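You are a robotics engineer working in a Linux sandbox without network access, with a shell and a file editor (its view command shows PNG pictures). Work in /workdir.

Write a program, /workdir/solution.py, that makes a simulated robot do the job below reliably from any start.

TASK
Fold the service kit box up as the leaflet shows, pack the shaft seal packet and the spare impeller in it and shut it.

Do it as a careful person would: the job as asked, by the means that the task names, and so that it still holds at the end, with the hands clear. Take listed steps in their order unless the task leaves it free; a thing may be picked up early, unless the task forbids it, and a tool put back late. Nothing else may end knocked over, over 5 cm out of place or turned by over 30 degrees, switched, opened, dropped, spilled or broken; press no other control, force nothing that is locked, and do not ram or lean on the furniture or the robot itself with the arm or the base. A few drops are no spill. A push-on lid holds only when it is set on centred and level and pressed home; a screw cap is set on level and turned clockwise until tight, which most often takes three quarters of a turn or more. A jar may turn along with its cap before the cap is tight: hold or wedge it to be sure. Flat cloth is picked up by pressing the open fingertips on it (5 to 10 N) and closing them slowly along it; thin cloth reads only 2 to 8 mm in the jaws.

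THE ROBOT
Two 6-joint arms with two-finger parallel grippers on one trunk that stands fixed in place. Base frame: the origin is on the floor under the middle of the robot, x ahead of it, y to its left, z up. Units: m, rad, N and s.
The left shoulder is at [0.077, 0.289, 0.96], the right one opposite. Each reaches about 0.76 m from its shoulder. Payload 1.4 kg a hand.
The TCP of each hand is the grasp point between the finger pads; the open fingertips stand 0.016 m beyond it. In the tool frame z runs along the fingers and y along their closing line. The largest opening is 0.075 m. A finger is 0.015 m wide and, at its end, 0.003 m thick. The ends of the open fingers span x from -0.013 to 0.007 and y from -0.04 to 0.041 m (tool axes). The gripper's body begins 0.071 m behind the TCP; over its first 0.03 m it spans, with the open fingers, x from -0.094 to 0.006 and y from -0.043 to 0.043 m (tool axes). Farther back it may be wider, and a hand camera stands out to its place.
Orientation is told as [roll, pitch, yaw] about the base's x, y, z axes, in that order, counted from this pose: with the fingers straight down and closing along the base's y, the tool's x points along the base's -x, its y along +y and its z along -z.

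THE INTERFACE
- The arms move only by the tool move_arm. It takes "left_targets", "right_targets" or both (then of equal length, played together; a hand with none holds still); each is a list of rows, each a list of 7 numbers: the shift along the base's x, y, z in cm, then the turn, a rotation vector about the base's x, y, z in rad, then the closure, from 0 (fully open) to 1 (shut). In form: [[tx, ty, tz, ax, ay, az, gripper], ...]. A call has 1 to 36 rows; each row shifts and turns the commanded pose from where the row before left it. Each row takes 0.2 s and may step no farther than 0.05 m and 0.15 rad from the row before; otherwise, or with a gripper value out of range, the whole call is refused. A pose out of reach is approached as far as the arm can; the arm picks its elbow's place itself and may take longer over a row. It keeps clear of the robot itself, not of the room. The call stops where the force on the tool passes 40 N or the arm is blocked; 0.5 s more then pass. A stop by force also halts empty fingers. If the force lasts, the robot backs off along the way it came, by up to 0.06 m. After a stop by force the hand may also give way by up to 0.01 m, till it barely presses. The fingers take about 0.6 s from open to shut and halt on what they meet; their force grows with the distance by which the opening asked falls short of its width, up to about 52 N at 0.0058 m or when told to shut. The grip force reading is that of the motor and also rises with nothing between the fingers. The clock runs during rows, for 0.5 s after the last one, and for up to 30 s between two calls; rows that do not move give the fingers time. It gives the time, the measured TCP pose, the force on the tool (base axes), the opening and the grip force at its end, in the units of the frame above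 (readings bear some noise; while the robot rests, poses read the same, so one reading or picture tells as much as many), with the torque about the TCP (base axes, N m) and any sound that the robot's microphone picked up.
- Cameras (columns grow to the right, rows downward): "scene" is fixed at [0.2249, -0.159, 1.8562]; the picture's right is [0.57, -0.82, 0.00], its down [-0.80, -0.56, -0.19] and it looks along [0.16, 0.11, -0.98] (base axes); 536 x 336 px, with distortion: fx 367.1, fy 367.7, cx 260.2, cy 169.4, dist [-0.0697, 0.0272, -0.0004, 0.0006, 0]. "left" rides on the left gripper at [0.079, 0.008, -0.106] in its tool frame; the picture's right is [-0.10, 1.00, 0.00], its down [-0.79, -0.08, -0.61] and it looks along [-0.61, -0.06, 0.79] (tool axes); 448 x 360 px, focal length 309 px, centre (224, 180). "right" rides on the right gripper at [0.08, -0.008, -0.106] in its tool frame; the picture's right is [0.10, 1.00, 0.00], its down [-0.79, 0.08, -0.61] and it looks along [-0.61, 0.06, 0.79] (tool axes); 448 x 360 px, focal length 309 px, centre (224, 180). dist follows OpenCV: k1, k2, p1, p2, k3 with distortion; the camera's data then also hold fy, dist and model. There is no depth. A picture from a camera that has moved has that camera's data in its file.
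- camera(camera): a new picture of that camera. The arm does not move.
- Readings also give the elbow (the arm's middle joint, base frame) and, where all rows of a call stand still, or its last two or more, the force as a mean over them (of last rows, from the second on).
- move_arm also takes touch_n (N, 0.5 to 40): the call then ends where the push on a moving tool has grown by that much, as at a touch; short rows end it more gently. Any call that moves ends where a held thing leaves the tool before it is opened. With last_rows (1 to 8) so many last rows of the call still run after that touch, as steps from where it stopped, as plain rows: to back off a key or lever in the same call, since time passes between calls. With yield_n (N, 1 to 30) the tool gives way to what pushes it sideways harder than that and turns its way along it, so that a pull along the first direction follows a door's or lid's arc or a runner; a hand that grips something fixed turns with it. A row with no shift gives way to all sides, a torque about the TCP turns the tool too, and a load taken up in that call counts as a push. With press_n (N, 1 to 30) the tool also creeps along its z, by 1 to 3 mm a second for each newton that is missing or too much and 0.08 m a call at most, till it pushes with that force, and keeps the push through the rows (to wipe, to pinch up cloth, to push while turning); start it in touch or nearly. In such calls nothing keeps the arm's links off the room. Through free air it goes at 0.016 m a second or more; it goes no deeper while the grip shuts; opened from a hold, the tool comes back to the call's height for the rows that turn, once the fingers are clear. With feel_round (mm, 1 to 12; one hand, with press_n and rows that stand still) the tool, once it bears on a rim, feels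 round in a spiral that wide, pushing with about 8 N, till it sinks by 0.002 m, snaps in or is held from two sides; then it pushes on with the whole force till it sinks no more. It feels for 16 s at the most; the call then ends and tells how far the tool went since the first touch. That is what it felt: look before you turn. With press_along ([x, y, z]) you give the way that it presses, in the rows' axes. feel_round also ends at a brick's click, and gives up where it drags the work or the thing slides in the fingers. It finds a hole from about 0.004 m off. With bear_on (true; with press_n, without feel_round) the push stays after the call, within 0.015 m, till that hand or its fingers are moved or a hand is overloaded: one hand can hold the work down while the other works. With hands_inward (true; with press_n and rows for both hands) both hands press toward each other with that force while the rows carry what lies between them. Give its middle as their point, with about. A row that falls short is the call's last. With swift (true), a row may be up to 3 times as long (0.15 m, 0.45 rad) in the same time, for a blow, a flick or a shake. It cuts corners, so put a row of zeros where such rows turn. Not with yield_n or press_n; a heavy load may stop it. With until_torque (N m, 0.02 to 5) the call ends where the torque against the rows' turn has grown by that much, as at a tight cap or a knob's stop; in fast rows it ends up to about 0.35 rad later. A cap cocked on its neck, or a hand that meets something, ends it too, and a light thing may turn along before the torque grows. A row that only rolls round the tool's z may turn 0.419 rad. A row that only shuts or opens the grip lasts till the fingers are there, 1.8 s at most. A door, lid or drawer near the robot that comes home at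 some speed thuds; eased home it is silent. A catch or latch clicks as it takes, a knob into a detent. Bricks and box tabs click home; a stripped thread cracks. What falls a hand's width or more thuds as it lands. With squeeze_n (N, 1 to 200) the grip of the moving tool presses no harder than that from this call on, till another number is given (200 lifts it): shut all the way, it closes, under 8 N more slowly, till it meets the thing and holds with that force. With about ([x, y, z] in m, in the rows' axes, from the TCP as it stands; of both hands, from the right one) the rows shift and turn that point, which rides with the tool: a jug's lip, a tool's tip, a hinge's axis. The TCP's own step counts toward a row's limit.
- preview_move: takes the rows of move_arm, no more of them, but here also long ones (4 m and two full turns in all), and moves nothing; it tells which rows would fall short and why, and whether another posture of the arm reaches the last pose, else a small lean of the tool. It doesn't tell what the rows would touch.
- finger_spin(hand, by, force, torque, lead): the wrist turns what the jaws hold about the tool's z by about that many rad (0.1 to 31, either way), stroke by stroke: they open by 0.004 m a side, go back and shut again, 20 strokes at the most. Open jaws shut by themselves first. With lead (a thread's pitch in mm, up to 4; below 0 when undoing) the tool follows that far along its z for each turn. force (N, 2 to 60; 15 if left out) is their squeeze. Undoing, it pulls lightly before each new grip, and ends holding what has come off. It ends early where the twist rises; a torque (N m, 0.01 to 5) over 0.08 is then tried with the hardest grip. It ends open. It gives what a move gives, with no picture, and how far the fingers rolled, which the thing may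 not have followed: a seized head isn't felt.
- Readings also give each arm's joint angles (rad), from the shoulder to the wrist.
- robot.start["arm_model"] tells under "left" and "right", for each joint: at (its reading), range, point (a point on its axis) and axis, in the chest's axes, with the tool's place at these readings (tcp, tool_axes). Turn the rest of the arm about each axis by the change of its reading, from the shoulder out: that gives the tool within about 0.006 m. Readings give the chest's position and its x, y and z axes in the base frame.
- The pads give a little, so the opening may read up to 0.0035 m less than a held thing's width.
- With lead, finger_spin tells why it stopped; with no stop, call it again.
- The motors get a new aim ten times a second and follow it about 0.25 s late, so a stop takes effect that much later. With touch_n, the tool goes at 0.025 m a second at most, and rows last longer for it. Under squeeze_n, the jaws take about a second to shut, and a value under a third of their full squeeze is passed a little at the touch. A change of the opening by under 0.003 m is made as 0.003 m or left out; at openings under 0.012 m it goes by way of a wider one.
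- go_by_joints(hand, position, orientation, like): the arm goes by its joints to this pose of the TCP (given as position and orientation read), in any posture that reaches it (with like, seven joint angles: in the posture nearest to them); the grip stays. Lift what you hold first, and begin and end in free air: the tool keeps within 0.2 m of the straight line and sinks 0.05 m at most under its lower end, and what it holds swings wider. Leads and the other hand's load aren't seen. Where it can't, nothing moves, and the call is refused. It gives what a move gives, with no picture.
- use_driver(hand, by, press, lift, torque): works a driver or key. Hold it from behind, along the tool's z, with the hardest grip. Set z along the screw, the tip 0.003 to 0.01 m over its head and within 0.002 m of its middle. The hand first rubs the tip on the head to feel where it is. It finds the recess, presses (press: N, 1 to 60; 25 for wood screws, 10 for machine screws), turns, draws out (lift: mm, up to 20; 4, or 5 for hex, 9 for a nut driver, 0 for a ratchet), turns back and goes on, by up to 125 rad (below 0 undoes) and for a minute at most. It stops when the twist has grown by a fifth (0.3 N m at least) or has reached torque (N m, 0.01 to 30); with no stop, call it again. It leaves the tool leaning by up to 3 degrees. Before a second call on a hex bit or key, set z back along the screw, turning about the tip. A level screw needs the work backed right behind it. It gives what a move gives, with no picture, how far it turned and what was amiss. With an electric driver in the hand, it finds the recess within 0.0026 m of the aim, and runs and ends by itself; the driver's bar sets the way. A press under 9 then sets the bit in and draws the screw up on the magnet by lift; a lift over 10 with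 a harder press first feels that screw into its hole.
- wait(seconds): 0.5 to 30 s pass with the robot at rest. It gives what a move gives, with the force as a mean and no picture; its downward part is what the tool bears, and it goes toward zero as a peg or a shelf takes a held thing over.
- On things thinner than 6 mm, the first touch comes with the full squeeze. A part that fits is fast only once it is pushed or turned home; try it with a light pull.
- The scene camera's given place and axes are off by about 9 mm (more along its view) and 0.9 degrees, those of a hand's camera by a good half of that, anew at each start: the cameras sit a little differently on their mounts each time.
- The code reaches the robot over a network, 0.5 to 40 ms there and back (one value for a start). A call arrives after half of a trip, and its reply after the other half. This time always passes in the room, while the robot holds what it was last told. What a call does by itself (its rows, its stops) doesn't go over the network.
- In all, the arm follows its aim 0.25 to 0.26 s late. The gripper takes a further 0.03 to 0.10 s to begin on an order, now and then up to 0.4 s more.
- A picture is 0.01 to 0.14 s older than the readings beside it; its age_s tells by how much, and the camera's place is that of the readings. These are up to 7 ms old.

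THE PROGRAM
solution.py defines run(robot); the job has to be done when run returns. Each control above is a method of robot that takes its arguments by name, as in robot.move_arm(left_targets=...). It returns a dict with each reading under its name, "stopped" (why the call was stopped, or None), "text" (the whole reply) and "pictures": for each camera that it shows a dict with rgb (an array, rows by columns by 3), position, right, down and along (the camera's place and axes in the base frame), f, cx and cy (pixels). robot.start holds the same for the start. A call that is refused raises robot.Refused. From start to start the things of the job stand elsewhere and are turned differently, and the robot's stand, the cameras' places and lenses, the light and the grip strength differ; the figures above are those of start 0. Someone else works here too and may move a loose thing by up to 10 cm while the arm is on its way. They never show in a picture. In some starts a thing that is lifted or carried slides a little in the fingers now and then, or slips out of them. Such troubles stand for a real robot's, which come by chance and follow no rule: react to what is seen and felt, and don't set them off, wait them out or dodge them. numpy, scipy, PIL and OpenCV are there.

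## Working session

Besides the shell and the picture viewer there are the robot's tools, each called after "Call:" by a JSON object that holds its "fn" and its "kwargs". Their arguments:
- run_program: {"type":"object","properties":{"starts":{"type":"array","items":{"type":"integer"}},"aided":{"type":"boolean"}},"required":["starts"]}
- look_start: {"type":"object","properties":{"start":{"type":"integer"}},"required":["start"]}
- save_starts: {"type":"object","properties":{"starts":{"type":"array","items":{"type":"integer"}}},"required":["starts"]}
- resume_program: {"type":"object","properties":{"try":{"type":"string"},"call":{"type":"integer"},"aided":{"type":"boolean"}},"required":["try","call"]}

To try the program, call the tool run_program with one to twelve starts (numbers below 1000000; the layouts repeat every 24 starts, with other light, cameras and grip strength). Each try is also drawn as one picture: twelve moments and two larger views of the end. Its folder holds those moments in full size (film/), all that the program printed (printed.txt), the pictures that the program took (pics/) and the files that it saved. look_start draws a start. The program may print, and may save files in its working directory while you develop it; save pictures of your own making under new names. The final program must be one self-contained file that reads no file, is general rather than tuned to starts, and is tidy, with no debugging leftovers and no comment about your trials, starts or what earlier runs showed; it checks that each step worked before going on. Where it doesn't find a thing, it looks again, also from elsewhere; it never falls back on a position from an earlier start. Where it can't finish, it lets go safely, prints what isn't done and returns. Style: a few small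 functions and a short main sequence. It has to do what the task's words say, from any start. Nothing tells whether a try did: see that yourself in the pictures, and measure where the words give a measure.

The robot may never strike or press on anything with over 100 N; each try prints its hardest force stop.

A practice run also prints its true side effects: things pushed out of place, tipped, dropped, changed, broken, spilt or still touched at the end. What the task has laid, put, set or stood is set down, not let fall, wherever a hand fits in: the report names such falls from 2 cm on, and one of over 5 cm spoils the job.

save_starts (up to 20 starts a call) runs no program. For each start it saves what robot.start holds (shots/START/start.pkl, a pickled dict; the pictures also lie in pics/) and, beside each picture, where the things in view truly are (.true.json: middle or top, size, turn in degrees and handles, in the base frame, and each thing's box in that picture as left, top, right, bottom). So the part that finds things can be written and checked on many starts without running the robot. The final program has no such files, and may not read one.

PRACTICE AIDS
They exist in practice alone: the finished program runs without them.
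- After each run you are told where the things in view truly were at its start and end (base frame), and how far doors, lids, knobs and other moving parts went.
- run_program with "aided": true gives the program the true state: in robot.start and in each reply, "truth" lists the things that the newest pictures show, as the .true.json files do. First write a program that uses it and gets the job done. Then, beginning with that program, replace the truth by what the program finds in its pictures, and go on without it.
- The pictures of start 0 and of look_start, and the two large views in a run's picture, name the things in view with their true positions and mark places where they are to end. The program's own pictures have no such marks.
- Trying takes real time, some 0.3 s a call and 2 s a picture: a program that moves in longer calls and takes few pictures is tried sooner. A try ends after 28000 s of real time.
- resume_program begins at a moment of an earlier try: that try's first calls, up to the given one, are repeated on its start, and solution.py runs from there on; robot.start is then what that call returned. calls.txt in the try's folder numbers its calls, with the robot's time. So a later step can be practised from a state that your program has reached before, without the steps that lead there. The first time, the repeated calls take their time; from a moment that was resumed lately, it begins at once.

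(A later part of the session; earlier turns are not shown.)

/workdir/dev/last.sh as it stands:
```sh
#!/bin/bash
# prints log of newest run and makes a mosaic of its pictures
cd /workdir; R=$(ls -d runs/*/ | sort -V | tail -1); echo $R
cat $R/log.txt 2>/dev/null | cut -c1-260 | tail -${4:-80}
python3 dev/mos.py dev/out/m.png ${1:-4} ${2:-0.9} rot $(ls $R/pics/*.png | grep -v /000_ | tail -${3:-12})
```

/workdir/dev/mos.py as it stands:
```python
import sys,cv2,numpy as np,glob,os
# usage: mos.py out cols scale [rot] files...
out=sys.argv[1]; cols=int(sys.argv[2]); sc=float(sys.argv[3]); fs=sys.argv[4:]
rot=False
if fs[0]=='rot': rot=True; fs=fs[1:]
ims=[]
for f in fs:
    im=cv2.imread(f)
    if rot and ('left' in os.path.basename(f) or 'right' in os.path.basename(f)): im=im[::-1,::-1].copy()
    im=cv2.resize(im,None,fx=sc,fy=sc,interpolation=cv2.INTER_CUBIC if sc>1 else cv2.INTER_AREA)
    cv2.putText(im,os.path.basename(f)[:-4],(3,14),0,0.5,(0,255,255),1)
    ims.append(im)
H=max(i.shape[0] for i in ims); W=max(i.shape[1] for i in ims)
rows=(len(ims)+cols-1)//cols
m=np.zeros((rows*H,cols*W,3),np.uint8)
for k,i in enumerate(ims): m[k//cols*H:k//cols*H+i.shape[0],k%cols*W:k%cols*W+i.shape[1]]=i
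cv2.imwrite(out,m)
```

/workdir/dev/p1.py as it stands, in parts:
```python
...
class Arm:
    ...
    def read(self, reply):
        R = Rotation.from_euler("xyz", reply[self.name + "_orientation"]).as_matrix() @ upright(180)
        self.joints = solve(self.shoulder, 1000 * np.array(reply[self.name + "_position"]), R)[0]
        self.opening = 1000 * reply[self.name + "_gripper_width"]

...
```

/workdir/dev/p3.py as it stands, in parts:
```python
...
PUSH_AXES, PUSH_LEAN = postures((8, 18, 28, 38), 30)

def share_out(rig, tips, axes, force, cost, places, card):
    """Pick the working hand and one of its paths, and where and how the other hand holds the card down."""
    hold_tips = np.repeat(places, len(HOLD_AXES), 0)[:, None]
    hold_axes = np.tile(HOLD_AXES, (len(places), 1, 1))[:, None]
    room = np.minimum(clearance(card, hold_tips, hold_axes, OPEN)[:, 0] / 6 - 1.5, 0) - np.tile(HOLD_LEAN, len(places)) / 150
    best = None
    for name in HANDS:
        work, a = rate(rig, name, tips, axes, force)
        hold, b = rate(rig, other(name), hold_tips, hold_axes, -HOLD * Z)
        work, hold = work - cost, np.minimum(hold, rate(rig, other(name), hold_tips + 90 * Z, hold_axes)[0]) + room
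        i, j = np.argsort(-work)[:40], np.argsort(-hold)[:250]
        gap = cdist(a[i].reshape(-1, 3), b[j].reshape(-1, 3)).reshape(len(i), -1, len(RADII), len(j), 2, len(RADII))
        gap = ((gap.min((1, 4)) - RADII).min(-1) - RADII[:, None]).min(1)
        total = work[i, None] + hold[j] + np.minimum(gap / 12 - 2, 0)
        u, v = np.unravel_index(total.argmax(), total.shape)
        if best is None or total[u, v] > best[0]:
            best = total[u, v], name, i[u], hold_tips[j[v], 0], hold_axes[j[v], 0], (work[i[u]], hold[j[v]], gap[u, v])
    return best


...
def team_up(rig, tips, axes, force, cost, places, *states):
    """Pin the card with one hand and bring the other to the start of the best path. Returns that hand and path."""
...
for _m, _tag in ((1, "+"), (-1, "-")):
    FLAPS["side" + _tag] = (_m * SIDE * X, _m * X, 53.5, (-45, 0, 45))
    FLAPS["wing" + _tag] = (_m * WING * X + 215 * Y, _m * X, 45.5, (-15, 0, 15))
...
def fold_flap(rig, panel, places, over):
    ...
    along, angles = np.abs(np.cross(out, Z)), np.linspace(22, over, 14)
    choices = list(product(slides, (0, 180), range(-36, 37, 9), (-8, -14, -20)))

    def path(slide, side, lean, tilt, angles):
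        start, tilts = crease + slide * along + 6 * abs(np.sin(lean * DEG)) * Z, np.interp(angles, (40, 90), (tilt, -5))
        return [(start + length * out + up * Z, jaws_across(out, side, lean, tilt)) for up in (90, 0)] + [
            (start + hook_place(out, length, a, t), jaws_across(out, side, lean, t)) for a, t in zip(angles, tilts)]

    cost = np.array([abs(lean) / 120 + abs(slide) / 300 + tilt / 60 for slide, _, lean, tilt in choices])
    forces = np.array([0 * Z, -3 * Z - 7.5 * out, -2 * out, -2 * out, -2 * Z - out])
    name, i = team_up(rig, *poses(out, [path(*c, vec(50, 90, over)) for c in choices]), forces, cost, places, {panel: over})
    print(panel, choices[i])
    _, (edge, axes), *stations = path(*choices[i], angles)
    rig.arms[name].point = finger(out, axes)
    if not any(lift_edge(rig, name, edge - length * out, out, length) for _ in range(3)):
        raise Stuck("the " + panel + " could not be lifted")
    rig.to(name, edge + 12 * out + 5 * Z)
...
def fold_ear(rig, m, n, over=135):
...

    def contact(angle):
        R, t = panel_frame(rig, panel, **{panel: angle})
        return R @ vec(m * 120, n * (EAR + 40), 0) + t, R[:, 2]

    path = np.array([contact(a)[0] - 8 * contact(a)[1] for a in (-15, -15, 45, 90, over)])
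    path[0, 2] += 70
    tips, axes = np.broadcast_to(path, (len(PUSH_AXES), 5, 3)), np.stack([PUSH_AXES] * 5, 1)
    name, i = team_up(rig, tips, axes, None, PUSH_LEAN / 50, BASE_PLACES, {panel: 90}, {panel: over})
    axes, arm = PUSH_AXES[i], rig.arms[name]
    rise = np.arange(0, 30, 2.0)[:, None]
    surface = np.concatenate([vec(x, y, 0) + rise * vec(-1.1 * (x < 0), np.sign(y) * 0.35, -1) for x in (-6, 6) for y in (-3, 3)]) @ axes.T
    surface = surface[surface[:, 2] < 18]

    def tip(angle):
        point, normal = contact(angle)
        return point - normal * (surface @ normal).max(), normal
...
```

Call:
{"fn": "resume_program", "kwargs": {"try": "030_start21", "call": 32, "aided": true}}

```text
start 21: the program ran to its end; ended at 105 s after 13 calls; force stops 0; side effects: kit box is still touched; picture: runs/048_start21/film.png
truly, at the start (base frame, m): service kit box middle [0.501, 0.055, 0.741], turned 19.0 degrees; shaft seal packet middle [0.767, -0.179, 0.749], turned -83.0 degrees; service kit box inside top [0.5, 0.056, 0.743], turned 19.0 degrees; spare impeller middle [0.632, -0.221, 0.748], turned -42.0 degrees; service kit box lid flap middle [0.407, 0.334, 0.741], turned to 0.0 degrees (shut 90.0, open 0.0); service kit box left front ear middle [0.426, -0.079, 0.741], turned to -0.0 degrees (shut 90.0, open 0.0); service kit box lid middle [0.436, 0.245, 0.741], turned to 0.0 degrees (shut 90.0, open 0.0); service kit box left side middle [0.393, 0.018, 0.741], turned to -0.0 degrees (shut 90.0, open 0.0); service kit box left lid wing middle [0.339, 0.216, 0.741], turned to 0.0 degrees (shut 90.0, open 0.0); service kit box right lid wing middle [0.532, 0.281, 0.741], turned to 0.0 degrees (shut 90.0, open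 0.0); service kit box inner wall middle [0.552, -0.1, 0.741], turned to -0.0 degrees (shut 90.0, open 0.0); service kit box wall top middle [0.543, -0.072, 0.741], turned to -0.0 degrees (shut 90.0, open 0.0); service kit box front wall middle [0.534, -0.043, 0.741], turned to -0.0 degrees (shut 90.0, open 0.0); service kit box left back ear middle [0.361, 0.116, 0.741], turned to 0.0 degrees (shut 90.0, open 0.0); service kit box back wall middle [0.468, 0.152, 0.741], turned to -0.0 degrees (shut 90.0, open 0.0); service kit box right back ear middle [0.575, 0.188, 0.741], turned to 0.0 degrees (shut 90.0, open 0.0)
truly, at the end (base frame, m): service kit box middle [0.42, 0.082, 0.741], turned 33.0 degrees; shaft seal packet middle [0.767, -0.179, 0.749], turned -83.0 degrees; service kit box inside top [0.419, 0.083, 0.743], turned 33.0 degrees; spare impeller middle [0.632, -0.221, 0.748], turned -42.0 degrees; service kit box left front ear middle [0.381, -0.065, 0.742], turned to 0.0 degrees (shut 90.0, open 0.0); service kit box left side middle [0.325, 0.021, 0.742], turned to 0.1 degrees (shut 90.0, open 0.0); service kit box front wall middle [0.476, -0.005, 0.741], turned to 0.0 degrees (shut 90.0, open 0.0); service kit box right side middle [0.515, 0.143, 0.741], turned to 0.0 degrees (shut 90.0, open 0.0); service kit box back wall middle [0.364, 0.169, 0.741], turned to 0.0 degrees (shut 90.0, open 0.0); service kit box right back ear middle [0.46, 0.229, 0.742], turned to 0.0 degrees (shut 90.0, open 0.0); service kit box wall top middle [0.492, -0.03, 0.742], turned to 0.6 degrees (shut 90.0, open 0.0); service kit box inner wall middle [0.508, -0.055, 0.742], turned to -0.0 degrees (shut 90.0, open 0.0); service kit box right front ear middle [0.571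, 0.057, 0.742], turned to 0.1 degrees (shut 90.0, open 0.0); service kit box left back ear middle [0.27, 0.107, 0.742], turned to 0.0 degrees (shut 90.0, open 0.0); service kit box lid middle [0.311, 0.251, 0.742], turned to -0.0 degrees (shut 90.0, open 0.0); service kit box right lid wing middle [0.396, 0.309, 0.742], turned to 0.2 degrees (shut 90.0, open 0.0)
truly, parts that move: service kit box lid flap turns from 90 (shut) to 0 (open) degrees: 0 at the start, 0 to 0 on the way, 0 at the end; service kit box left front ear turns from 90 (shut) to 0 (open) degrees: -0 at the start, -0 to -0 on the way, 0 at the end; service kit box lid turns from 90 (shut) to 0 (open) degrees: 0 at the start, -0.1 to 0 on the way, -0 at the end; service kit box left side turns from 90 (shut) to 0 (open) degrees: -0 at the start, -0 to 0.1 on the way, 0.1 at the end; service kit box left lid wing turns from 90 (shut) to 0 (open) degrees: 0 at the start, 0 to 0.3 on the way, 0.3 at the end; service kit box right lid wing turns from 90 (shut) to 0 (open) degrees: 0 at the start, 0 to 0.2 on the way, 0.2 at the end; service kit box inner wall turns from 90 (shut) to 0 (open) degrees: -0 at the start, -0 to -0 on the way, -0 at the end; service kit box wall top turns from 90 (shut) to 0 (open) degrees: -0 at the start, -0 to 0.6 on the way, 0.6 at the end
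```

```bash
cd /workdir; dev/last.sh 4 0.8 12 2>&1| grep -v '^    \|^  File'
```

```text
runs/048_start21/
resume (np.float64(0.00040000000000001146), '/workdir/dev/ck/030_start21_drag.key')
left [ 0.7  0.9 33.3] z [-2.  -5.9 -7.8] x [-1.4  8.1 -5.7] hold [-59.5 -56.    3. ] [  0.   0. -10.] [-7.1  7.1  0. ]
looks 0.9662921348314607 0.9886363636363636
side+ (45, 180, -36, -14)
[38 71s] at edge l:[135.2  43.9   3.6] P[-6.7 -0.3 -4. ] w75.0 g0.4 box[445  76 741] 19 t0 
[39 79s] lifted l:[59.3 57.7 13.8] P[0.1 0.7 3.3] w75.0 g0.0 box[436  78 741] 23 t0 
[40 83s] at edge l:[125.5  45.7   3.6] P[-5.8 -0.7 -5.2] w75.0 g0.2 box[436  78 741] 23 t0 
[42 92s] lifted l:[50.7 59.8 15.6] P[0.  0.7 3.4] w75.0 g0.1 box[426  81 741] 29 t0 
[43 96s] at edge l:[121.3  46.    3.8] P[-5.5 -0.3 -4. ] w75.0 g0.0 box[426  81 741] 29 t0 
[45 105s] lifted l:[45.2 62.6 16.2] P[-0.   0.2  2.2] w75.0 g0.0 box[420  82 741] 33 t0 
Traceback (most recent call last):
p1.Stuck: the side+ could not be lifted

[45 105s] failed l:[45.2 62.6 16.2] P[ 7.7  6.1 24.1] w75.0 g0.0 r:[-66.8 -51.7   1.3] P[  0.7  -0.4 -16.5] w74.7 g0.2 box[420  82 741] 33 t0  | est[449.5  64.1 742.7  17.5] 
```

```bash
cd /workdir; python3 - <<'EOF'
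s=open('dev/p3.py').read()
s=s.replace('''        i, j = np.argsort(-work)[:40], np.argsort(-hold)[:250]
''','''        i, j = best_of(work, tips[:, 1], 12), best_of(hold, hold_tips[:, 0], 25)
        twist = np.abs(np.cross(tips[i, None] - hold_tips[j], force)[..., 2]).max(-1)
''')
s=s.replace("np.minimum(gap / 12 - 2, 0)\n","np.minimum(gap / 12 - 2, 0) - np.maximum(twist - 150, 0) / 150\n")
s=s.replace("(work[i[u]], hold[j[v]], gap[u, v])","(work[i[u]], hold[j[v]], gap[u, v], twist[u, v])")
s=s.replace('''def share_out(''','''def best_of(scores, places, count):
    """The highest scores in each neighbourhood of places."""
    group = np.unique(np.round(places / 30), axis=0, return_inverse=True)[1].ravel()
    order = np.argsort(-scores)
    return np.concatenate([order[group[order] == g][:count] for g in range(group.max() + 1)])


def share_out(''')
s=s.replace("team_up(rig, tips, axes, None, PUSH_LEAN / 50","team_up(rig, tips, axes, np.array([contact(a)[1] for a in (0, 0, 45, 90, over)]), PUSH_LEAN / 50")
s=s.replace("53.5, (-45, 0, 45))","53.5, (-50, -25, 0, 25, 50))")
s=s.replace("abs(lean) / 120 + abs(slide)","(lean / 50) ** 2 + abs(slide)")
open('dev/p3.py','w').write(s)
EOF
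python3 dev/dry.py 030_start21_drag side1 side2 ear1 ear2 | cut -c1-200
```

```text
left [ -0.8   0.8  24.8 375. ] z [-2.8 -5.9 -7.6] x [ 2.  -8.1  5.5] hold [-59.5   0.    3. ] [ 1.7  3.  -9.4] [-4.7 -8.1 -3.4]
looks 1 1
side+ (50, 0, -36, -20)
== side1 1.2
right [  0.6   0.9  12.3 607.5] z [ 2.8  5.9 -7.6] x [-2.   8.1  5.5] hold [ 0. 56.  3.] [  0.   0. -10.] [-9.7 -2.6  0. ]
looks 1 1
side- (-25, 0, -36, -20)
== side2 0.9
right [  0.3   0.5   9.3 142.2] z [ 2.3  4.1 -8.8] x [ 5.3 -8.2 -2.3] hold [-35.  35.   3.] [-1.2 -1.2 -9.8] [-7.  -7.   1.7]
looks 1 1
  GAP 12
== ear1 0.3
right [  0.8   0.9 -10.5 142.2] z [ 0.7  1.2 -9.9] x [-10.    0.   -0.7] hold [35. 35.  3.] [ 1.7 -0.  -9.8] [-9.8  0.  -1.7]
looks 1 1
  GAP -3
  GAP -19
== ear2 0.3
```

```bash
cd /workdir; ls; ls dev dev/ck; wc -l dev/*.py solution.py; cat dev/p1.py
```

```text
dev
pics
runs
shots
solution.py
start0
dev:
__pycache__
ba21.pkl
cal21.pkl
ck
ctl.py
dbg.py
devkit.py
dry.py
exp_over.py
fit21.pkl
fitguard.py
fitguard2.py
guardB.pkl
last.sh
lib.py
mos.py
mosaic.py
out
p1.py
p2.py
p3.py
p3_old.py
p3_pinch.py
plan.py
press21.pkl
probe_body.pkl
probe_pair.pkl
rect.py
t1.py
t10.py
t2.py
t3.py
t4.py
t5.py
t6.py
t7.py
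t8.py
t9.py
tab.py
vis0.py

dev/ck:
030_start21_calib.key
030_start21_calib.pkl
030_start21_drag.key
030_start21_drag.pkl
    85 dev/ctl.py
    12 dev/dbg.py
    58 dev/devkit.py
    25 dev/dry.py
    98 dev/exp_over.py
    17 dev/fitguard.py
    32 dev/fitguard2.py
    92 dev/lib.py
    17 dev/mos.py
    12 dev/mosaic.py
   485 dev/p1.py
   121 dev/p2.py
   280 dev/p3.py
   237 dev/p3_old.py
   309 dev/p3_pinch.py
    73 dev/plan.py
    25 dev/rect.py
    26 dev/t1.py
    17 dev/t10.py
    49 dev/t2.py
    24 dev/t3.py
    16 dev/t4.py
    36 dev/t5.py
    12 dev/t6.py
    19 dev/t7.py
    39 dev/t8.py
    15 dev/t9.py
    18 dev/tab.py
    51 dev/vis0.py
    46 solution.py
  2346 total
"""Fold the service kit box, pack the seal packet and the impeller in it, and shut it.

Lengths are in mm, angles in degrees (joint angles in rad), forces in N. The box frame has its origin on the
table under the middle of the base, X toward a side wall, Y toward the lid and Z up.
"""
import cv2
import numpy as np
from scipy.ndimage import gaussian_filter, map_coordinates
from scipy.spatial.transform import Rotation

DEG = np.pi / 180
X, Y, Z = np.eye(3)
HANDS = ("left", "right")
TABLE = 740.0


class Stuck(Exception):
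    """A step cannot be completed."""


# ---------------------------------------------------------------- geometry

def vec(*v):
    return np.array(v, float)


def unit(v):
    return v / np.linalg.norm(v, axis=-1, keepdims=True)


def expm(v):
    return Rotation.from_rotvec(v).as_matrix()


def logm(R):
    return Rotation.from_matrix(R).as_rotvec()


def turn(axis, degrees):
    return expm(axis * degrees * DEG)


def heading(degrees):
    return vec(np.cos(degrees * DEG), np.sin(degrees * DEG), 0)


def upright(camera_side):
    """Tool axes with the fingers straight down and the camera toward the given heading."""
    x = heading(camera_side)
    return np.stack([x, np.cross(-Z, x), -Z], 1)


class View:
    """A pinhole camera with its picture."""

    def __init__(self, picture, position=None, axes=None):
        self.rgb = picture["rgb"].astype(np.float32)
        self.position = 1000 * np.array(picture["position"]) if position is None else position
        self.axes = np.stack([picture[k] for k in ("right", "down", "along")], 1) if axes is None else axes
        self.focal = vec(picture["f"], picture.get("fy", picture["f"]))
        self.centre = vec(picture["cx"], picture["cy"])
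        self.dist = picture.get("dist")

    def project(self, points):
        local = (points - self.position) @ self.axes
        xy = local[..., :2] / np.maximum(local[..., 2:], 1)
        if self.dist is not None:
            k1, k2, p1, p2, k3 = self.dist[:5]
            x, y = xy[..., 0], xy[..., 1]
            r2 = np.minimum(x * x + y * y, 2)
            radial = 1 + r2 * (k1 + r2 * (k2 + r2 * k3))
            xy = np.stack([x * radial + 2 * p1 * x * y + p2 * (r2 + 2 * x * x),
                           y * radial + 2 * p2 * x * y + p1 * (r2 + 2 * y * y)], -1)
        return xy * self.focal + self.centre


def sample(image, uv, outside=0.0):
    return map_coordinates(image, [uv[..., 1], uv[..., 0]], order=1, cval=outside)


# ---------------------------------------------------------------- the blank

CARD = 3.0
SIDE, EAR, END, LID, FLAP, WING = 86.5, 73.2, 76.6, 129.7, 272.0, 82.0


def blank_panels():
    """name: (parent, point on the crease, folding axis, outline), all as the blank lies flat."""
    def both(half):
        return half + [(-x, y) for x, y in half[::-1]]

    panels = {
        "base": (None, (0, 0), X, both([(SIDE, -END), (SIDE, END)])),
        "front": ("base", (0, -END), -X, both([(88, -129.6), (88, -END)])),
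        "top": ("front", (0, -129.6), -X, both([(86, -136.5), (86, -129.6)])),
        "inner": ("top", (0, -136.5), -X, both([(81.2, -185.8), (84.4, -136.5)])),
        "back": ("base", (0, END), X, both([(88, END), (88, LID)])),
        "lid": ("back", (0, LID), X, both([(WING, LID), (WING, FLAP)])),
        "flap": ("lid", (0, FLAP), X, both([(74, FLAP), (62, 316.7)])),
    }
    for m, tag in ((1, "+"), (-1, "-")):
        panels["side" + tag] = ("base", (m * SIDE, 0), -m * Y,
                                [(m * x, y) for x, y in ((SIDE, -EAR), (140, -EAR), (140, EAR), (SIDE, EAR))])
        for n, end in ((-1, "front"), (1, "back")):
            outline = ((90, EAR), (138, EAR), (138, 112), (128, 132), (90, 132))
            panels[f"{end} ear{tag}"] = ("side" + tag, (0, n * EAR), n * X, [(m * x, n * y) for x, y in outline])
        outline = ((WING, 135.5), (92, 137.5), (103, 146), (116, 163.5), (127.5, 184), (127.5, 247), (WING, 265.5))
        panels["wing" + tag] = ("lid", (m * WING, 0), -m * Y, [(m * x, y) for x, y in outline])
    return panels


PANELS = blank_panels()
NAMES = list(PANELS)


def outline_sides(outline):
    """Start, end and outward normal of each side of a convex outline."""
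    a = np.array(outline, float)
    b = np.roll(a, -1, 0)
    normal = unit((b - a)[:, ::-1] * [1, -1])
    return a, b, normal * np.sign(np.sum(normal * (a - a.mean(0)), 1))[:, None]


def blank_edges(spacing=4.0):
    """Points along the outlines: place, outward normal, panel, and the crease they lie on (0 for a cut edge)."""
    rows = []
    for i, (name, (_, _, _, outline)) in enumerate(PANELS.items()):
        for a, b, normal in zip(*outline_sides(outline)):
            crease = 0
            for j, (parent, point, axis, _) in enumerate(PANELS.values()):
                on_line = abs(normal @ axis[:2]) < 0.01 and abs(normal @ (a - point)) < 0.5
                if j and on_line and (j == i or parent == name):
                    crease = j
            length = np.linalg.norm(b - a)
            for u in np.arange(3, length - 2, spacing):
                p = a + (b - a) * u / length
                tab = name == "inner" and normal[1] < -0.99 and 27 < abs(p[0]) < 68
                if not tab:
                    rows.append([*p, CARD / 2, *normal, 0, i, crease])
    rows = np.array(rows)
    return rows[:, :3], rows[:, 3:6], rows[:, 6].astype(int), rows[:, 7].astype(int)


EDGE_POINT, EDGE_NORMAL, EDGE_PANEL, EDGE_CREASE = blank_edges()
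OUTLINES = [outline_sides(p[3]) for p in PANELS.values()]
MOVES = np.eye(len(NAMES), dtype=bool)
for _i, (_parent, *_) in enumerate(PANELS.values()):
    if _parent:
        MOVES[_i] |= MOVES[NAMES.index(_parent)]


def fold_up(origin, yaw, angles):
    """Rotation and shift of every panel, and point and axis of its crease, for the given crease angles."""
    rotations, shifts, points, axes = [], [], [], []
    for (parent, point, axis, _), angle in zip(PANELS.values(), angles):
        i = NAMES.index(parent) if parent else None
        R, t = (rotations[i], shifts[i]) if parent else (turn(Z, yaw), origin)
        point = vec(*point, CARD / 2)
        points.append(R @ point + t)
        axes.append(R @ axis)
        rotations.append(R @ turn(axis, angle if parent else 0))
        shifts.append(points[-1] - rotations[-1] @ point)
    return tuple(map(np.array, (rotations, shifts, points, axes)))


def first_hit(eye, targets, rotations, shifts, skip):
    """How far along each ray (1 at its target) the nearest panel other than `skip` is met."""
    nearest = np.full(len(targets), np.inf)
    for i, (R, t, (corners, _, normals)) in enumerate(zip(rotations, shifts, OUTLINES)):
        start, ray = (eye - t) @ R, (targets - eye) @ R
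        reach = (CARD / 2 - start[2]) / np.where(np.abs(ray[:, 2]) < 1e-6, 1e-6, ray[:, 2])
        at = start[:2] + reach[:, None] * ray[:, :2]
        inside = (at @ normals.T - np.sum(corners * normals, 1) < 1).all(1)
        nearest = np.where(inside & (reach > 0) & (skip != i), np.minimum(nearest, reach), nearest)
    return nearest


# ---------------------------------------------------------------- the arms

LINKS = np.array([[0, 0, 0], [20, 0, 0], [0, 0, 264], [-60, 0, 245], [0, 0, 74], [0, 0, 0]], float)
JOINT_AXES = np.array([Z, Y, Y, Y, X, Z])
WRIST_TO_TCP = vec(44, 0, 166.3)
JOINT_LOW = vec(-2.58, -1.53, 0.3, -1.536, -1.53, -2.059)
JOINT_HIGH = vec(2.58, 2.05, 3.05, 1.536, 1.53, 2.059)
STIFFNESS = 1000 * vec(80, 80, 80, 10, 10, 10)
FRICTION = vec(0.003, 0.013, 0.009, 0.007, 0.0085, 0.007)
DROOP = vec(0, 0.003, -0.007, 0.003, 0, 0)
TIP = vec(0, 0, 16)
OPEN = 75.0


def chain(shoulder, joints):
    """TCP, tool axes, and the axis and a point of every joint, for any number of postures."""
    turns = expm((JOINT_AXES * joints[..., None]).reshape(-1, 3)).reshape(*joints.shape, 3, 3)
    R, p, axes, points = np.broadcast_to(np.eye(3), turns[..., 0, :, :].shape), shoulder, [], []
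    for k in range(6):
        p = p + R @ LINKS[k]
        axes.append(R @ JOINT_AXES[k])
        points.append(p)
        R = R @ turns[..., k, :, :]
    return p + R @ WRIST_TO_TCP, R, np.stack(axes, -2), np.stack(points, -2)


def solve(shoulder, tcp, R):
    """Joint angles for any number of poses, and the margin (rad) that each keeps to the arm's limits."""
    wrist = tcp - R @ WRIST_TO_TCP - shoulder
    swing = np.arctan2(wrist[..., 1], wrist[..., 0])
    c, s = np.cos(swing)[..., None], np.sin(swing)[..., None]
    ahead, aside = c * R[..., 0, :] + s * R[..., 1, :], c * R[..., 1, :] - s * R[..., 0, :]
    pitch = np.arctan2(ahead[..., 2], R[..., 2, 2]) % (2 * np.pi)
    out = np.hypot(wrist[..., 0], wrist[..., 1]) - LINKS[1, 0] - LINKS[4, 2] * np.sin(pitch)
    up = wrist[..., 2] - LINKS[4, 2] * np.cos(pitch)
    upper, fore = LINKS[2, 2], np.linalg.norm(LINKS[3])
    stretch = (out ** 2 + up ** 2 - upper ** 2 - fore ** 2) / (2 * upper * fore)
    bend = np.arccos(np.clip(stretch, -1, 1))
    lift = np.arctan2(out, up) - np.arctan2(fore * np.sin(bend), upper + fore * np.cos(bend))
    elbow = bend - np.arctan2(LINKS[3, 0], LINKS[3, 2])
    joints = np.stack([swing, lift, elbow, pitch - lift - elbow, -np.arcsin(np.clip(aside[..., 2], -1, 1)),
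                       np.arctan2(aside[..., 0], aside[..., 1])], -1)
    margin = np.minimum(joints - JOINT_LOW, JOINT_HIGH - joints).min(-1)
    return joints, np.minimum(margin, 2 * (0.98 - stretch))


def gravity_load(shoulder, joints):
    """The weight's torque on each joint, scaled to about one."""
    tcp, R, axes, points = chain(shoulder, joints)
    masses = ((1.0, points[1:3].mean(0), 2), (1.0, points[2:4].mean(0), 3), (0.85, points[4], 4),
              (0.7, tcp + R @ vec(-40, 0, -110), 6))
    torque = sum((np.arange(6) < n) * np.sum(np.cross(at - points, -9.81 * kg * Z) * axes, 1) for kg, at, n in masses)
    return torque / vec(1000, 6000, 3000, 1000, 1000, 1000)


class Arm:
    """One arm: its readings, its calibration, and the rows that bring a point of the hand to a goal."""

    # joint offsets, sag of four joints, camera shift and camera turn
    SPREAD = np.r_[[1.3 * DEG] * 3, [2 * DEG] * 3, [0.5 * DEG] * 4, [5.0] * 3, [0.5 * DEG] * 3]
    USUAL = np.r_[[0] * 6, vec(0.5, 0.2, 1.0, 1.0) * DEG, [0] * 6]

    def __init__(self, name, start, calibration):
        self.name, self.cal = name, calibration
        self.shoulder = 1000 * np.array(start["chest position"]) + vec(60, 300 if name == "left" else -300, 0)
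        self.read(start)
        tcp, R = chain(self.shoulder, self.joints)[:2]
        view = View(start["pictures"][name])
        self.mount = (view.position - tcp) @ R, R.T @ view.axes
        self.point, self.width = TIP, self.opening
        self.fingers = None
        self.rest()

    def read(self, reply):
        R = Rotation.from_euler("xyz", reply[self.name + "_orientation"]).as_matrix() @ upright(180)
        self.joints = solve(self.shoulder, 1000 * np.array(reply[self.name + "_position"]), R)[0]
        self.opening = 1000 * reply[self.name + "_gripper_width"]

    def rest(self):
        """Take the measured posture as the commanded one."""
        self.aim, self.sent = self.joints, self.joints
        self.sliding, self.force = np.zeros(6), np.zeros(3)

    def slack(self, joints):
        return self.cal[:6] + np.r_[0, self.cal[6:10], 0] * gravity_load(self.shoulder, joints)

    def pose(self, joints=None):
        """Where the chosen point of the hand truly is, and the tool axes."""
        joints = self.joints if joints is None else joints
        tcp, R = chain(self.shoulder, joints + self.slack(joints))[:2]
        return tcp + R @ self.point, R

    def camera(self):
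        """Place and axes of the hand camera, and how both change with the calibration."""
        tcp, R, axes, points = chain(self.shoulder, self.joints + self.slack(self.joints))
        position = tcp + R @ (self.mount[0] + self.cal[10:13])
        twists = np.c_[np.cross(axes, position - points), axes]
        sag = (twists * gravity_load(self.shoulder, self.joints)[:, None])[1:5]
        change = np.r_[twists, sag, np.kron(np.eye(2), R.T)]
        return position, R @ expm(self.cal[13:16]) @ self.mount[1], change.T

    def push(self):
        """The force that the hand exerts, from how far the joints are held back."""
        tcp, R, axes, points = chain(self.shoulder, self.joints)
        lever = np.cross(axes, tcp + R @ self.point - points) / (STIFFNESS * FRICTION)[:, None]
        lag = (self.sent - self.joints - DROOP) / FRICTION - 0.7 * self.sliding
        return np.linalg.lstsq(lever, lag, rcond=None)[0]

    def row(self, p, R, force, width):
        """One row toward a true pose, led by what friction and the wanted force will hold the joints back."""
        joints, margin = solve(self.shoulder, p - R @ self.point, R)
        if margin < -0.08:
            raise Stuck(f"a pose is out of the {self.name} arm's reach")
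        _, _, axes, points = chain(self.shoulder, joints)
        aim = joints - self.slack(joints)
        self.sliding = np.clip(self.sliding + (aim - self.aim) / 0.004, -1, 1)
        lead = np.cross(axes, p - points) @ force / STIFFNESS + FRICTION * self.sliding + DROOP
        sent = np.clip(aim + lead, JOINT_LOW + 0.01, JOINT_HIGH - 0.01)
        (p0, R0), (p1, R1) = chain(self.shoulder, self.sent)[:2], chain(self.shoulder, sent)[:2]
        self.aim, self.sent, self.force, self.width = aim, sent, force, width
        return [*map(float, (p1 - p0) / 10), *map(float, logm(R1 @ R0.T)), float(np.clip(1 - width / OPEN, 0, 1))]


def finger_hull(side, opening):
    """Corners of one finger in the tool frame."""
    corners = [(6, 0, 16), (-6, 0, 16), (6, 3, 16), (-6, 3, 16), (7, 0, -65), (7, 32, -42), (7, 32, -65),
               (-70, 0, -42), (-70, 32, -42)]
    return np.array(corners, float) * [1, side, 1] + side * opening / 2 * Y


def hand_hulls(arm):
    """Convex pieces that cover the hand and the forearm, in the base frame."""
    tcp, R, _, points = chain(arm.shoulder, arm.joints + arm.slack(arm.joints))
    cube = np.array([[x, y, z] for x in (-1, 1) for y in (-1, 1) for z in (-1, 1)], float)
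    hulls = [tcp + finger_hull(side, arm.opening) @ R.T for side in (1, -1)]
    hulls.append(tcp + (vec(-44, 0, -115) + cube * [52, 58, 55]) @ R.T)
    hulls.append(tcp + (vec(50, 0, -125) + cube * [60, 25, 25]) @ R.T)
    return hulls + [np.r_[a + 40 * cube, b + 40 * cube] for a, b in zip(points[1:4], points[2:5])]


def covered(view, hulls, margin):
    """The pixels that convex pieces hide, widened by a margin."""
    mask = np.zeros(view.rgb.shape[:2], np.uint8)
    for hull in hulls:
        hull = np.concatenate([hull, (hull[:, None] + hull[None]).reshape(-1, 3) / 2])
        hull = hull[(hull - view.position) @ view.axes[:, 2] > 15]
        if len(hull):
            cv2.fillConvexPoly(mask, cv2.convexHull(view.project(hull).astype(np.int32)), 1)
    return cv2.dilate(mask, cv2.getStructuringElement(cv2.MORPH_ELLIPSE, (2 * margin + 1,) * 2)) > 0


# ---------------------------------------------------------------- what is known of the box and the arms

class Belief:
    """A Kalman estimate of the box's place, its crease angles and both arms' calibration, fed by pictures."""

    PLACE, ANGLES = slice(0, 4), slice(4, 4 + len(NAMES))
    CAL = {"left": slice(ANGLES.stop, ANGLES.stop + 16), "right": slice(ANGLES.stop + 16, ANGLES.stop + 32)}

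    def __init__(self, start):
        self.x = np.r_[0, 0, TABLE, 0, np.zeros(len(NAMES)), Arm.USUAL, Arm.USUAL]
        self.cov = np.diag(np.r_[15, 15, 3, 3, np.full(len(NAMES), 0.05), Arm.SPREAD, Arm.SPREAD] ** 2)
        self.arms = {name: Arm(name, start, self.x[self.CAL[name]]) for name in HANDS}

    @property
    def origin(self):
        return self.x[:3].copy()

    @property
    def axes(self):
        return turn(Z, self.x[3])

    def angle(self, name):
        return self.x[self.ANGLES][NAMES.index(name)]

    def expect(self, name, angle, spread):
        """Replace what is known of a crease."""
        i = self.ANGLES.start + NAMES.index(name)
        self.x[i], self.cov[i], self.cov[:, i] = angle, 0, 0
        self.cov[i, i] = spread ** 2

    def loosen(self, shift, twist):
        """Allow for the box having slid."""
        self.cov[self.PLACE, self.PLACE] += np.diag(vec(shift, shift, 0, twist) ** 2)

    def folded(self):
        return fold_up(self.origin, self.x[3], self.x[self.ANGLES])

    def hand_view(self, name, picture, jitter=np.zeros(6)):
        position, axes, _ = self.arms[name].camera()
        return View(picture, position + jitter[:3], expm(jitter[3:]) @ axes)

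    def motion_in(self, view, name, points):
        """How the pixels of fixed points move with the state and with the camera's own jitter."""
        pixel = np.stack([view.project(points + 0.01 * e) - view.project(points) for e in np.eye(3)], -1) / 0.01
        jitter = -np.concatenate([pixel, np.cross((points - view.position)[:, None], pixel)], -1)
        state = np.zeros((len(points), 2, len(self.x)))
        state[..., self.CAL[name]] = jitter @ self.arms[name].camera()[2]
        return pixel, np.concatenate([state, jitter], -1)

    def see_fingertips(self, name, pictures):
        """Fix the camera's mount by the tips of the open fingers, which stay dark in every picture."""
        arm = self.arms[name]
        brightest = np.max([gaussian_filter(p["rgb"].mean(2), 0.6) for p in pictures], 0)
        tips = np.array([[5.5, side * 39.5, 16] for side in (1, -1)])

        def pixels(cal):
            return View(pictures[0], arm.mount[0] + cal[10:13], expm(cal[13:16]) @ arm.mount[1]).project(tips).ravel()

        found = []
        for u, v in pixels(np.zeros(16)).reshape(2, 2).astype(int):
            patch = brightest[v - 55:v + 75, u - 55:u + 55]
            level = (np.percentile(patch, 3) + np.percentile(patch[:15], 50)) / 2
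            labels = cv2.connectedComponents((patch < level).astype(np.uint8))[1]
            finger = np.isin(labels, labels[-1][labels[-1] > 0])
            top = np.flatnonzero(finger.sum(1) >= 2)
            if not len(top) or top[0] < 3:
                return False
            rows = slice(top[0] - 1, top[0] + 3)
            column = np.nonzero(finger[rows])[1].mean()
            profile = sample(patch, np.c_[np.full(50, column), top[0] - 3 + np.arange(50) / 10])
            found += [u - 55 + column, v - 55 + top[0] - 3 + np.argmax(profile < level) / 10]
        for _ in range(1):
            H = np.zeros((4, len(self.x)))
            H[:, self.CAL[name]] = np.stack([pixels(arm.cal + 1e-4 * e) - pixels(arm.cal) for e in np.eye(16)], 1) / 1e-4
            gain = self.cov @ H.T @ np.linalg.inv(H @ self.cov @ H.T + 0.5 ** 2 * np.eye(4))
            self.x += gain @ (found - pixels(arm.cal))
            self.cov -= gain @ H @ self.cov
        return True

    def visible_edges(self, view, hidden):
        """Outline points that this camera sees, their image normals, and whether card lies behind them."""
        rotations, shifts, _, _ = self.folded()
        R = rotations[EDGE_PANEL]
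        points = np.einsum("nij,nj->ni", R, EDGE_POINT) + shifts[EDGE_PANEL]
        outward, face = np.einsum("nij,nj->ni", R, EDGE_NORMAL), R[:, :, 2]
        facing = np.sum(unit(view.position - points) * face, 1)
        points += (np.sign(facing) * CARD / 2)[:, None] * face
        uv = view.project(points)
        normal = unit((view.project(points + 0.1 * np.cross(outward, face)) - uv)[:, ::-1] * [1, -1] + 1e-9)
        normal *= np.sign(np.sum((view.project(points + 0.1 * outward) - uv) * normal, 1))[:, None]
        seen = (EDGE_CREASE == 0) & (np.abs(facing) > 0.2) & ((points - view.position) @ view.axes[:, 2] > 40)
        seen &= sample(hidden, uv, 1) < 0.5
        seen &= first_hit(view.position, points, rotations, shifts, EDGE_PANEL) > 0.99
        on_card = np.isfinite(first_hit(view.position, points + 5 * outward, rotations, shifts, EDGE_PANEL))
        return points[seen], uv[seen], normal[seen], EDGE_PANEL[seen], on_card[seen]

    def see_box(self, name, picture):
        """Fit the box's outline to a hand camera's picture. Returns the share of the outline that agrees."""
        n = len(self.x)
        drift = np.zeros(n)
        drift[self.CAL[name]][:6] = 0.04 * DEG
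        prior = np.r_[self.x, np.zeros(6)]
        information = np.linalg.inv(np.pad(self.cov + np.diag(drift ** 2), (0, 6))
                                    + np.diag(np.r_[np.zeros(n), [0.6] * 3, [0.12 * DEG] * 3] ** 2))
        state, cov = prior.copy(), np.linalg.inv(information)
        view = self.hand_view(name, picture)
        own = self.arms[name]
        other = self.arms[HANDS[name == "left"]]
        hidden = covered(view, hand_hulls(own)[:3], 8) | covered(view, hand_hulls(other), 8)
        hidden = hidden.astype(np.float32)
        brown = gaussian_filter(view.rgb[..., 0] - view.rgb[..., 2], 0.8)
        for shrink in (1, 0.8, 0.6, 0.4, 0.25, 0.15, 0.08, 0.04, 0.02):
            view = self.hand_view(name, picture, state[n:])
            points, uv, normal, panel, on_card = (a for a in self.visible_edges(view, hidden))
            points, uv, normal, panel = (a[~on_card] for a in (points, uv, normal, panel))
            if len(points) < 10:
                break
            pixel, H = self.motion_in(view, name, points)
            _, _, creases, axes = self.folded()
            H[..., :3] = pixel
            H[..., 3] = np.einsum("nij,nj->ni", pixel, np.cross(Z, points - self.origin)) * DEG
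            swing = np.cross(axes, points[:, None] - creases) * MOVES[panel][..., None] * DEG
            H[..., self.ANGLES][..., 1:] = np.einsum("nij,nkj->nik", pixel, swing[:, 1:])
            H = np.einsum("ni,nik->nk", normal, H)
            reach = np.clip(3 * shrink * np.sqrt(np.sum(H @ cov * H, 1)), 3, 60)
            offset, strength = nearest_edge(brown, hidden, uv, normal, reach)
            found = strength > 0.2 * np.percentile(brown, 95)
            step = np.zeros(n + 6)
            for k in range(10):
                scale = np.maximum(0.7, reach * (1 if k < 2 else 0.2))
                weight = found / (1 + ((offset - H @ step) / scale) ** 2) ** 2 / (reach / 2) ** 2
                total = information + (H.T * weight) @ H
                step = np.linalg.solve(total, (H.T * weight) @ offset - information @ (state - prior))
            state += step
            self.x[:] = state[:n]
        else:
            agree = found & (np.abs(offset - H @ step) < 1.5)
            self.last_fit = view, uv, agree
            if agree.mean() > 0.4:
                self.cov = np.linalg.inv(total)[:n, :n]
                return agree.mean()
        self.x[:] = prior[:n]
        return 0.0


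def nearest_edge(image, hidden, uv, normal, reach):
    """Offset and size of the clearest drop in the image along each normal, near ones preferred."""
    steps = np.arange(-reach.max() - 2, reach.max() + 2.1, 0.5)
    line = uv[:, None] + normal[:, None] * steps[:, None]
    values, blocked = sample(image, line), sample(hidden, line, 1) > 0
    drop = np.where(blocked[:, :-6] | blocked[:, 6:], 0, values[:, :-6] - values[:, 6:])
    steps = steps[3:-3]
    away = np.abs(steps) / reach[:, None]
    best = np.clip(np.where(away <= 1, drop * (1 - 0.4 * away), -1).argmax(1), 1, len(steps) - 2)
    before, peak, after = (drop[np.arange(len(uv)), best + k] for k in (-1, 0, 1))
    fine = np.clip(0.5 * (before - after) / np.minimum(before - 2 * peak + after, -1e-6), -1, 1)
    return steps[best] + 0.5 * fine, peak
```

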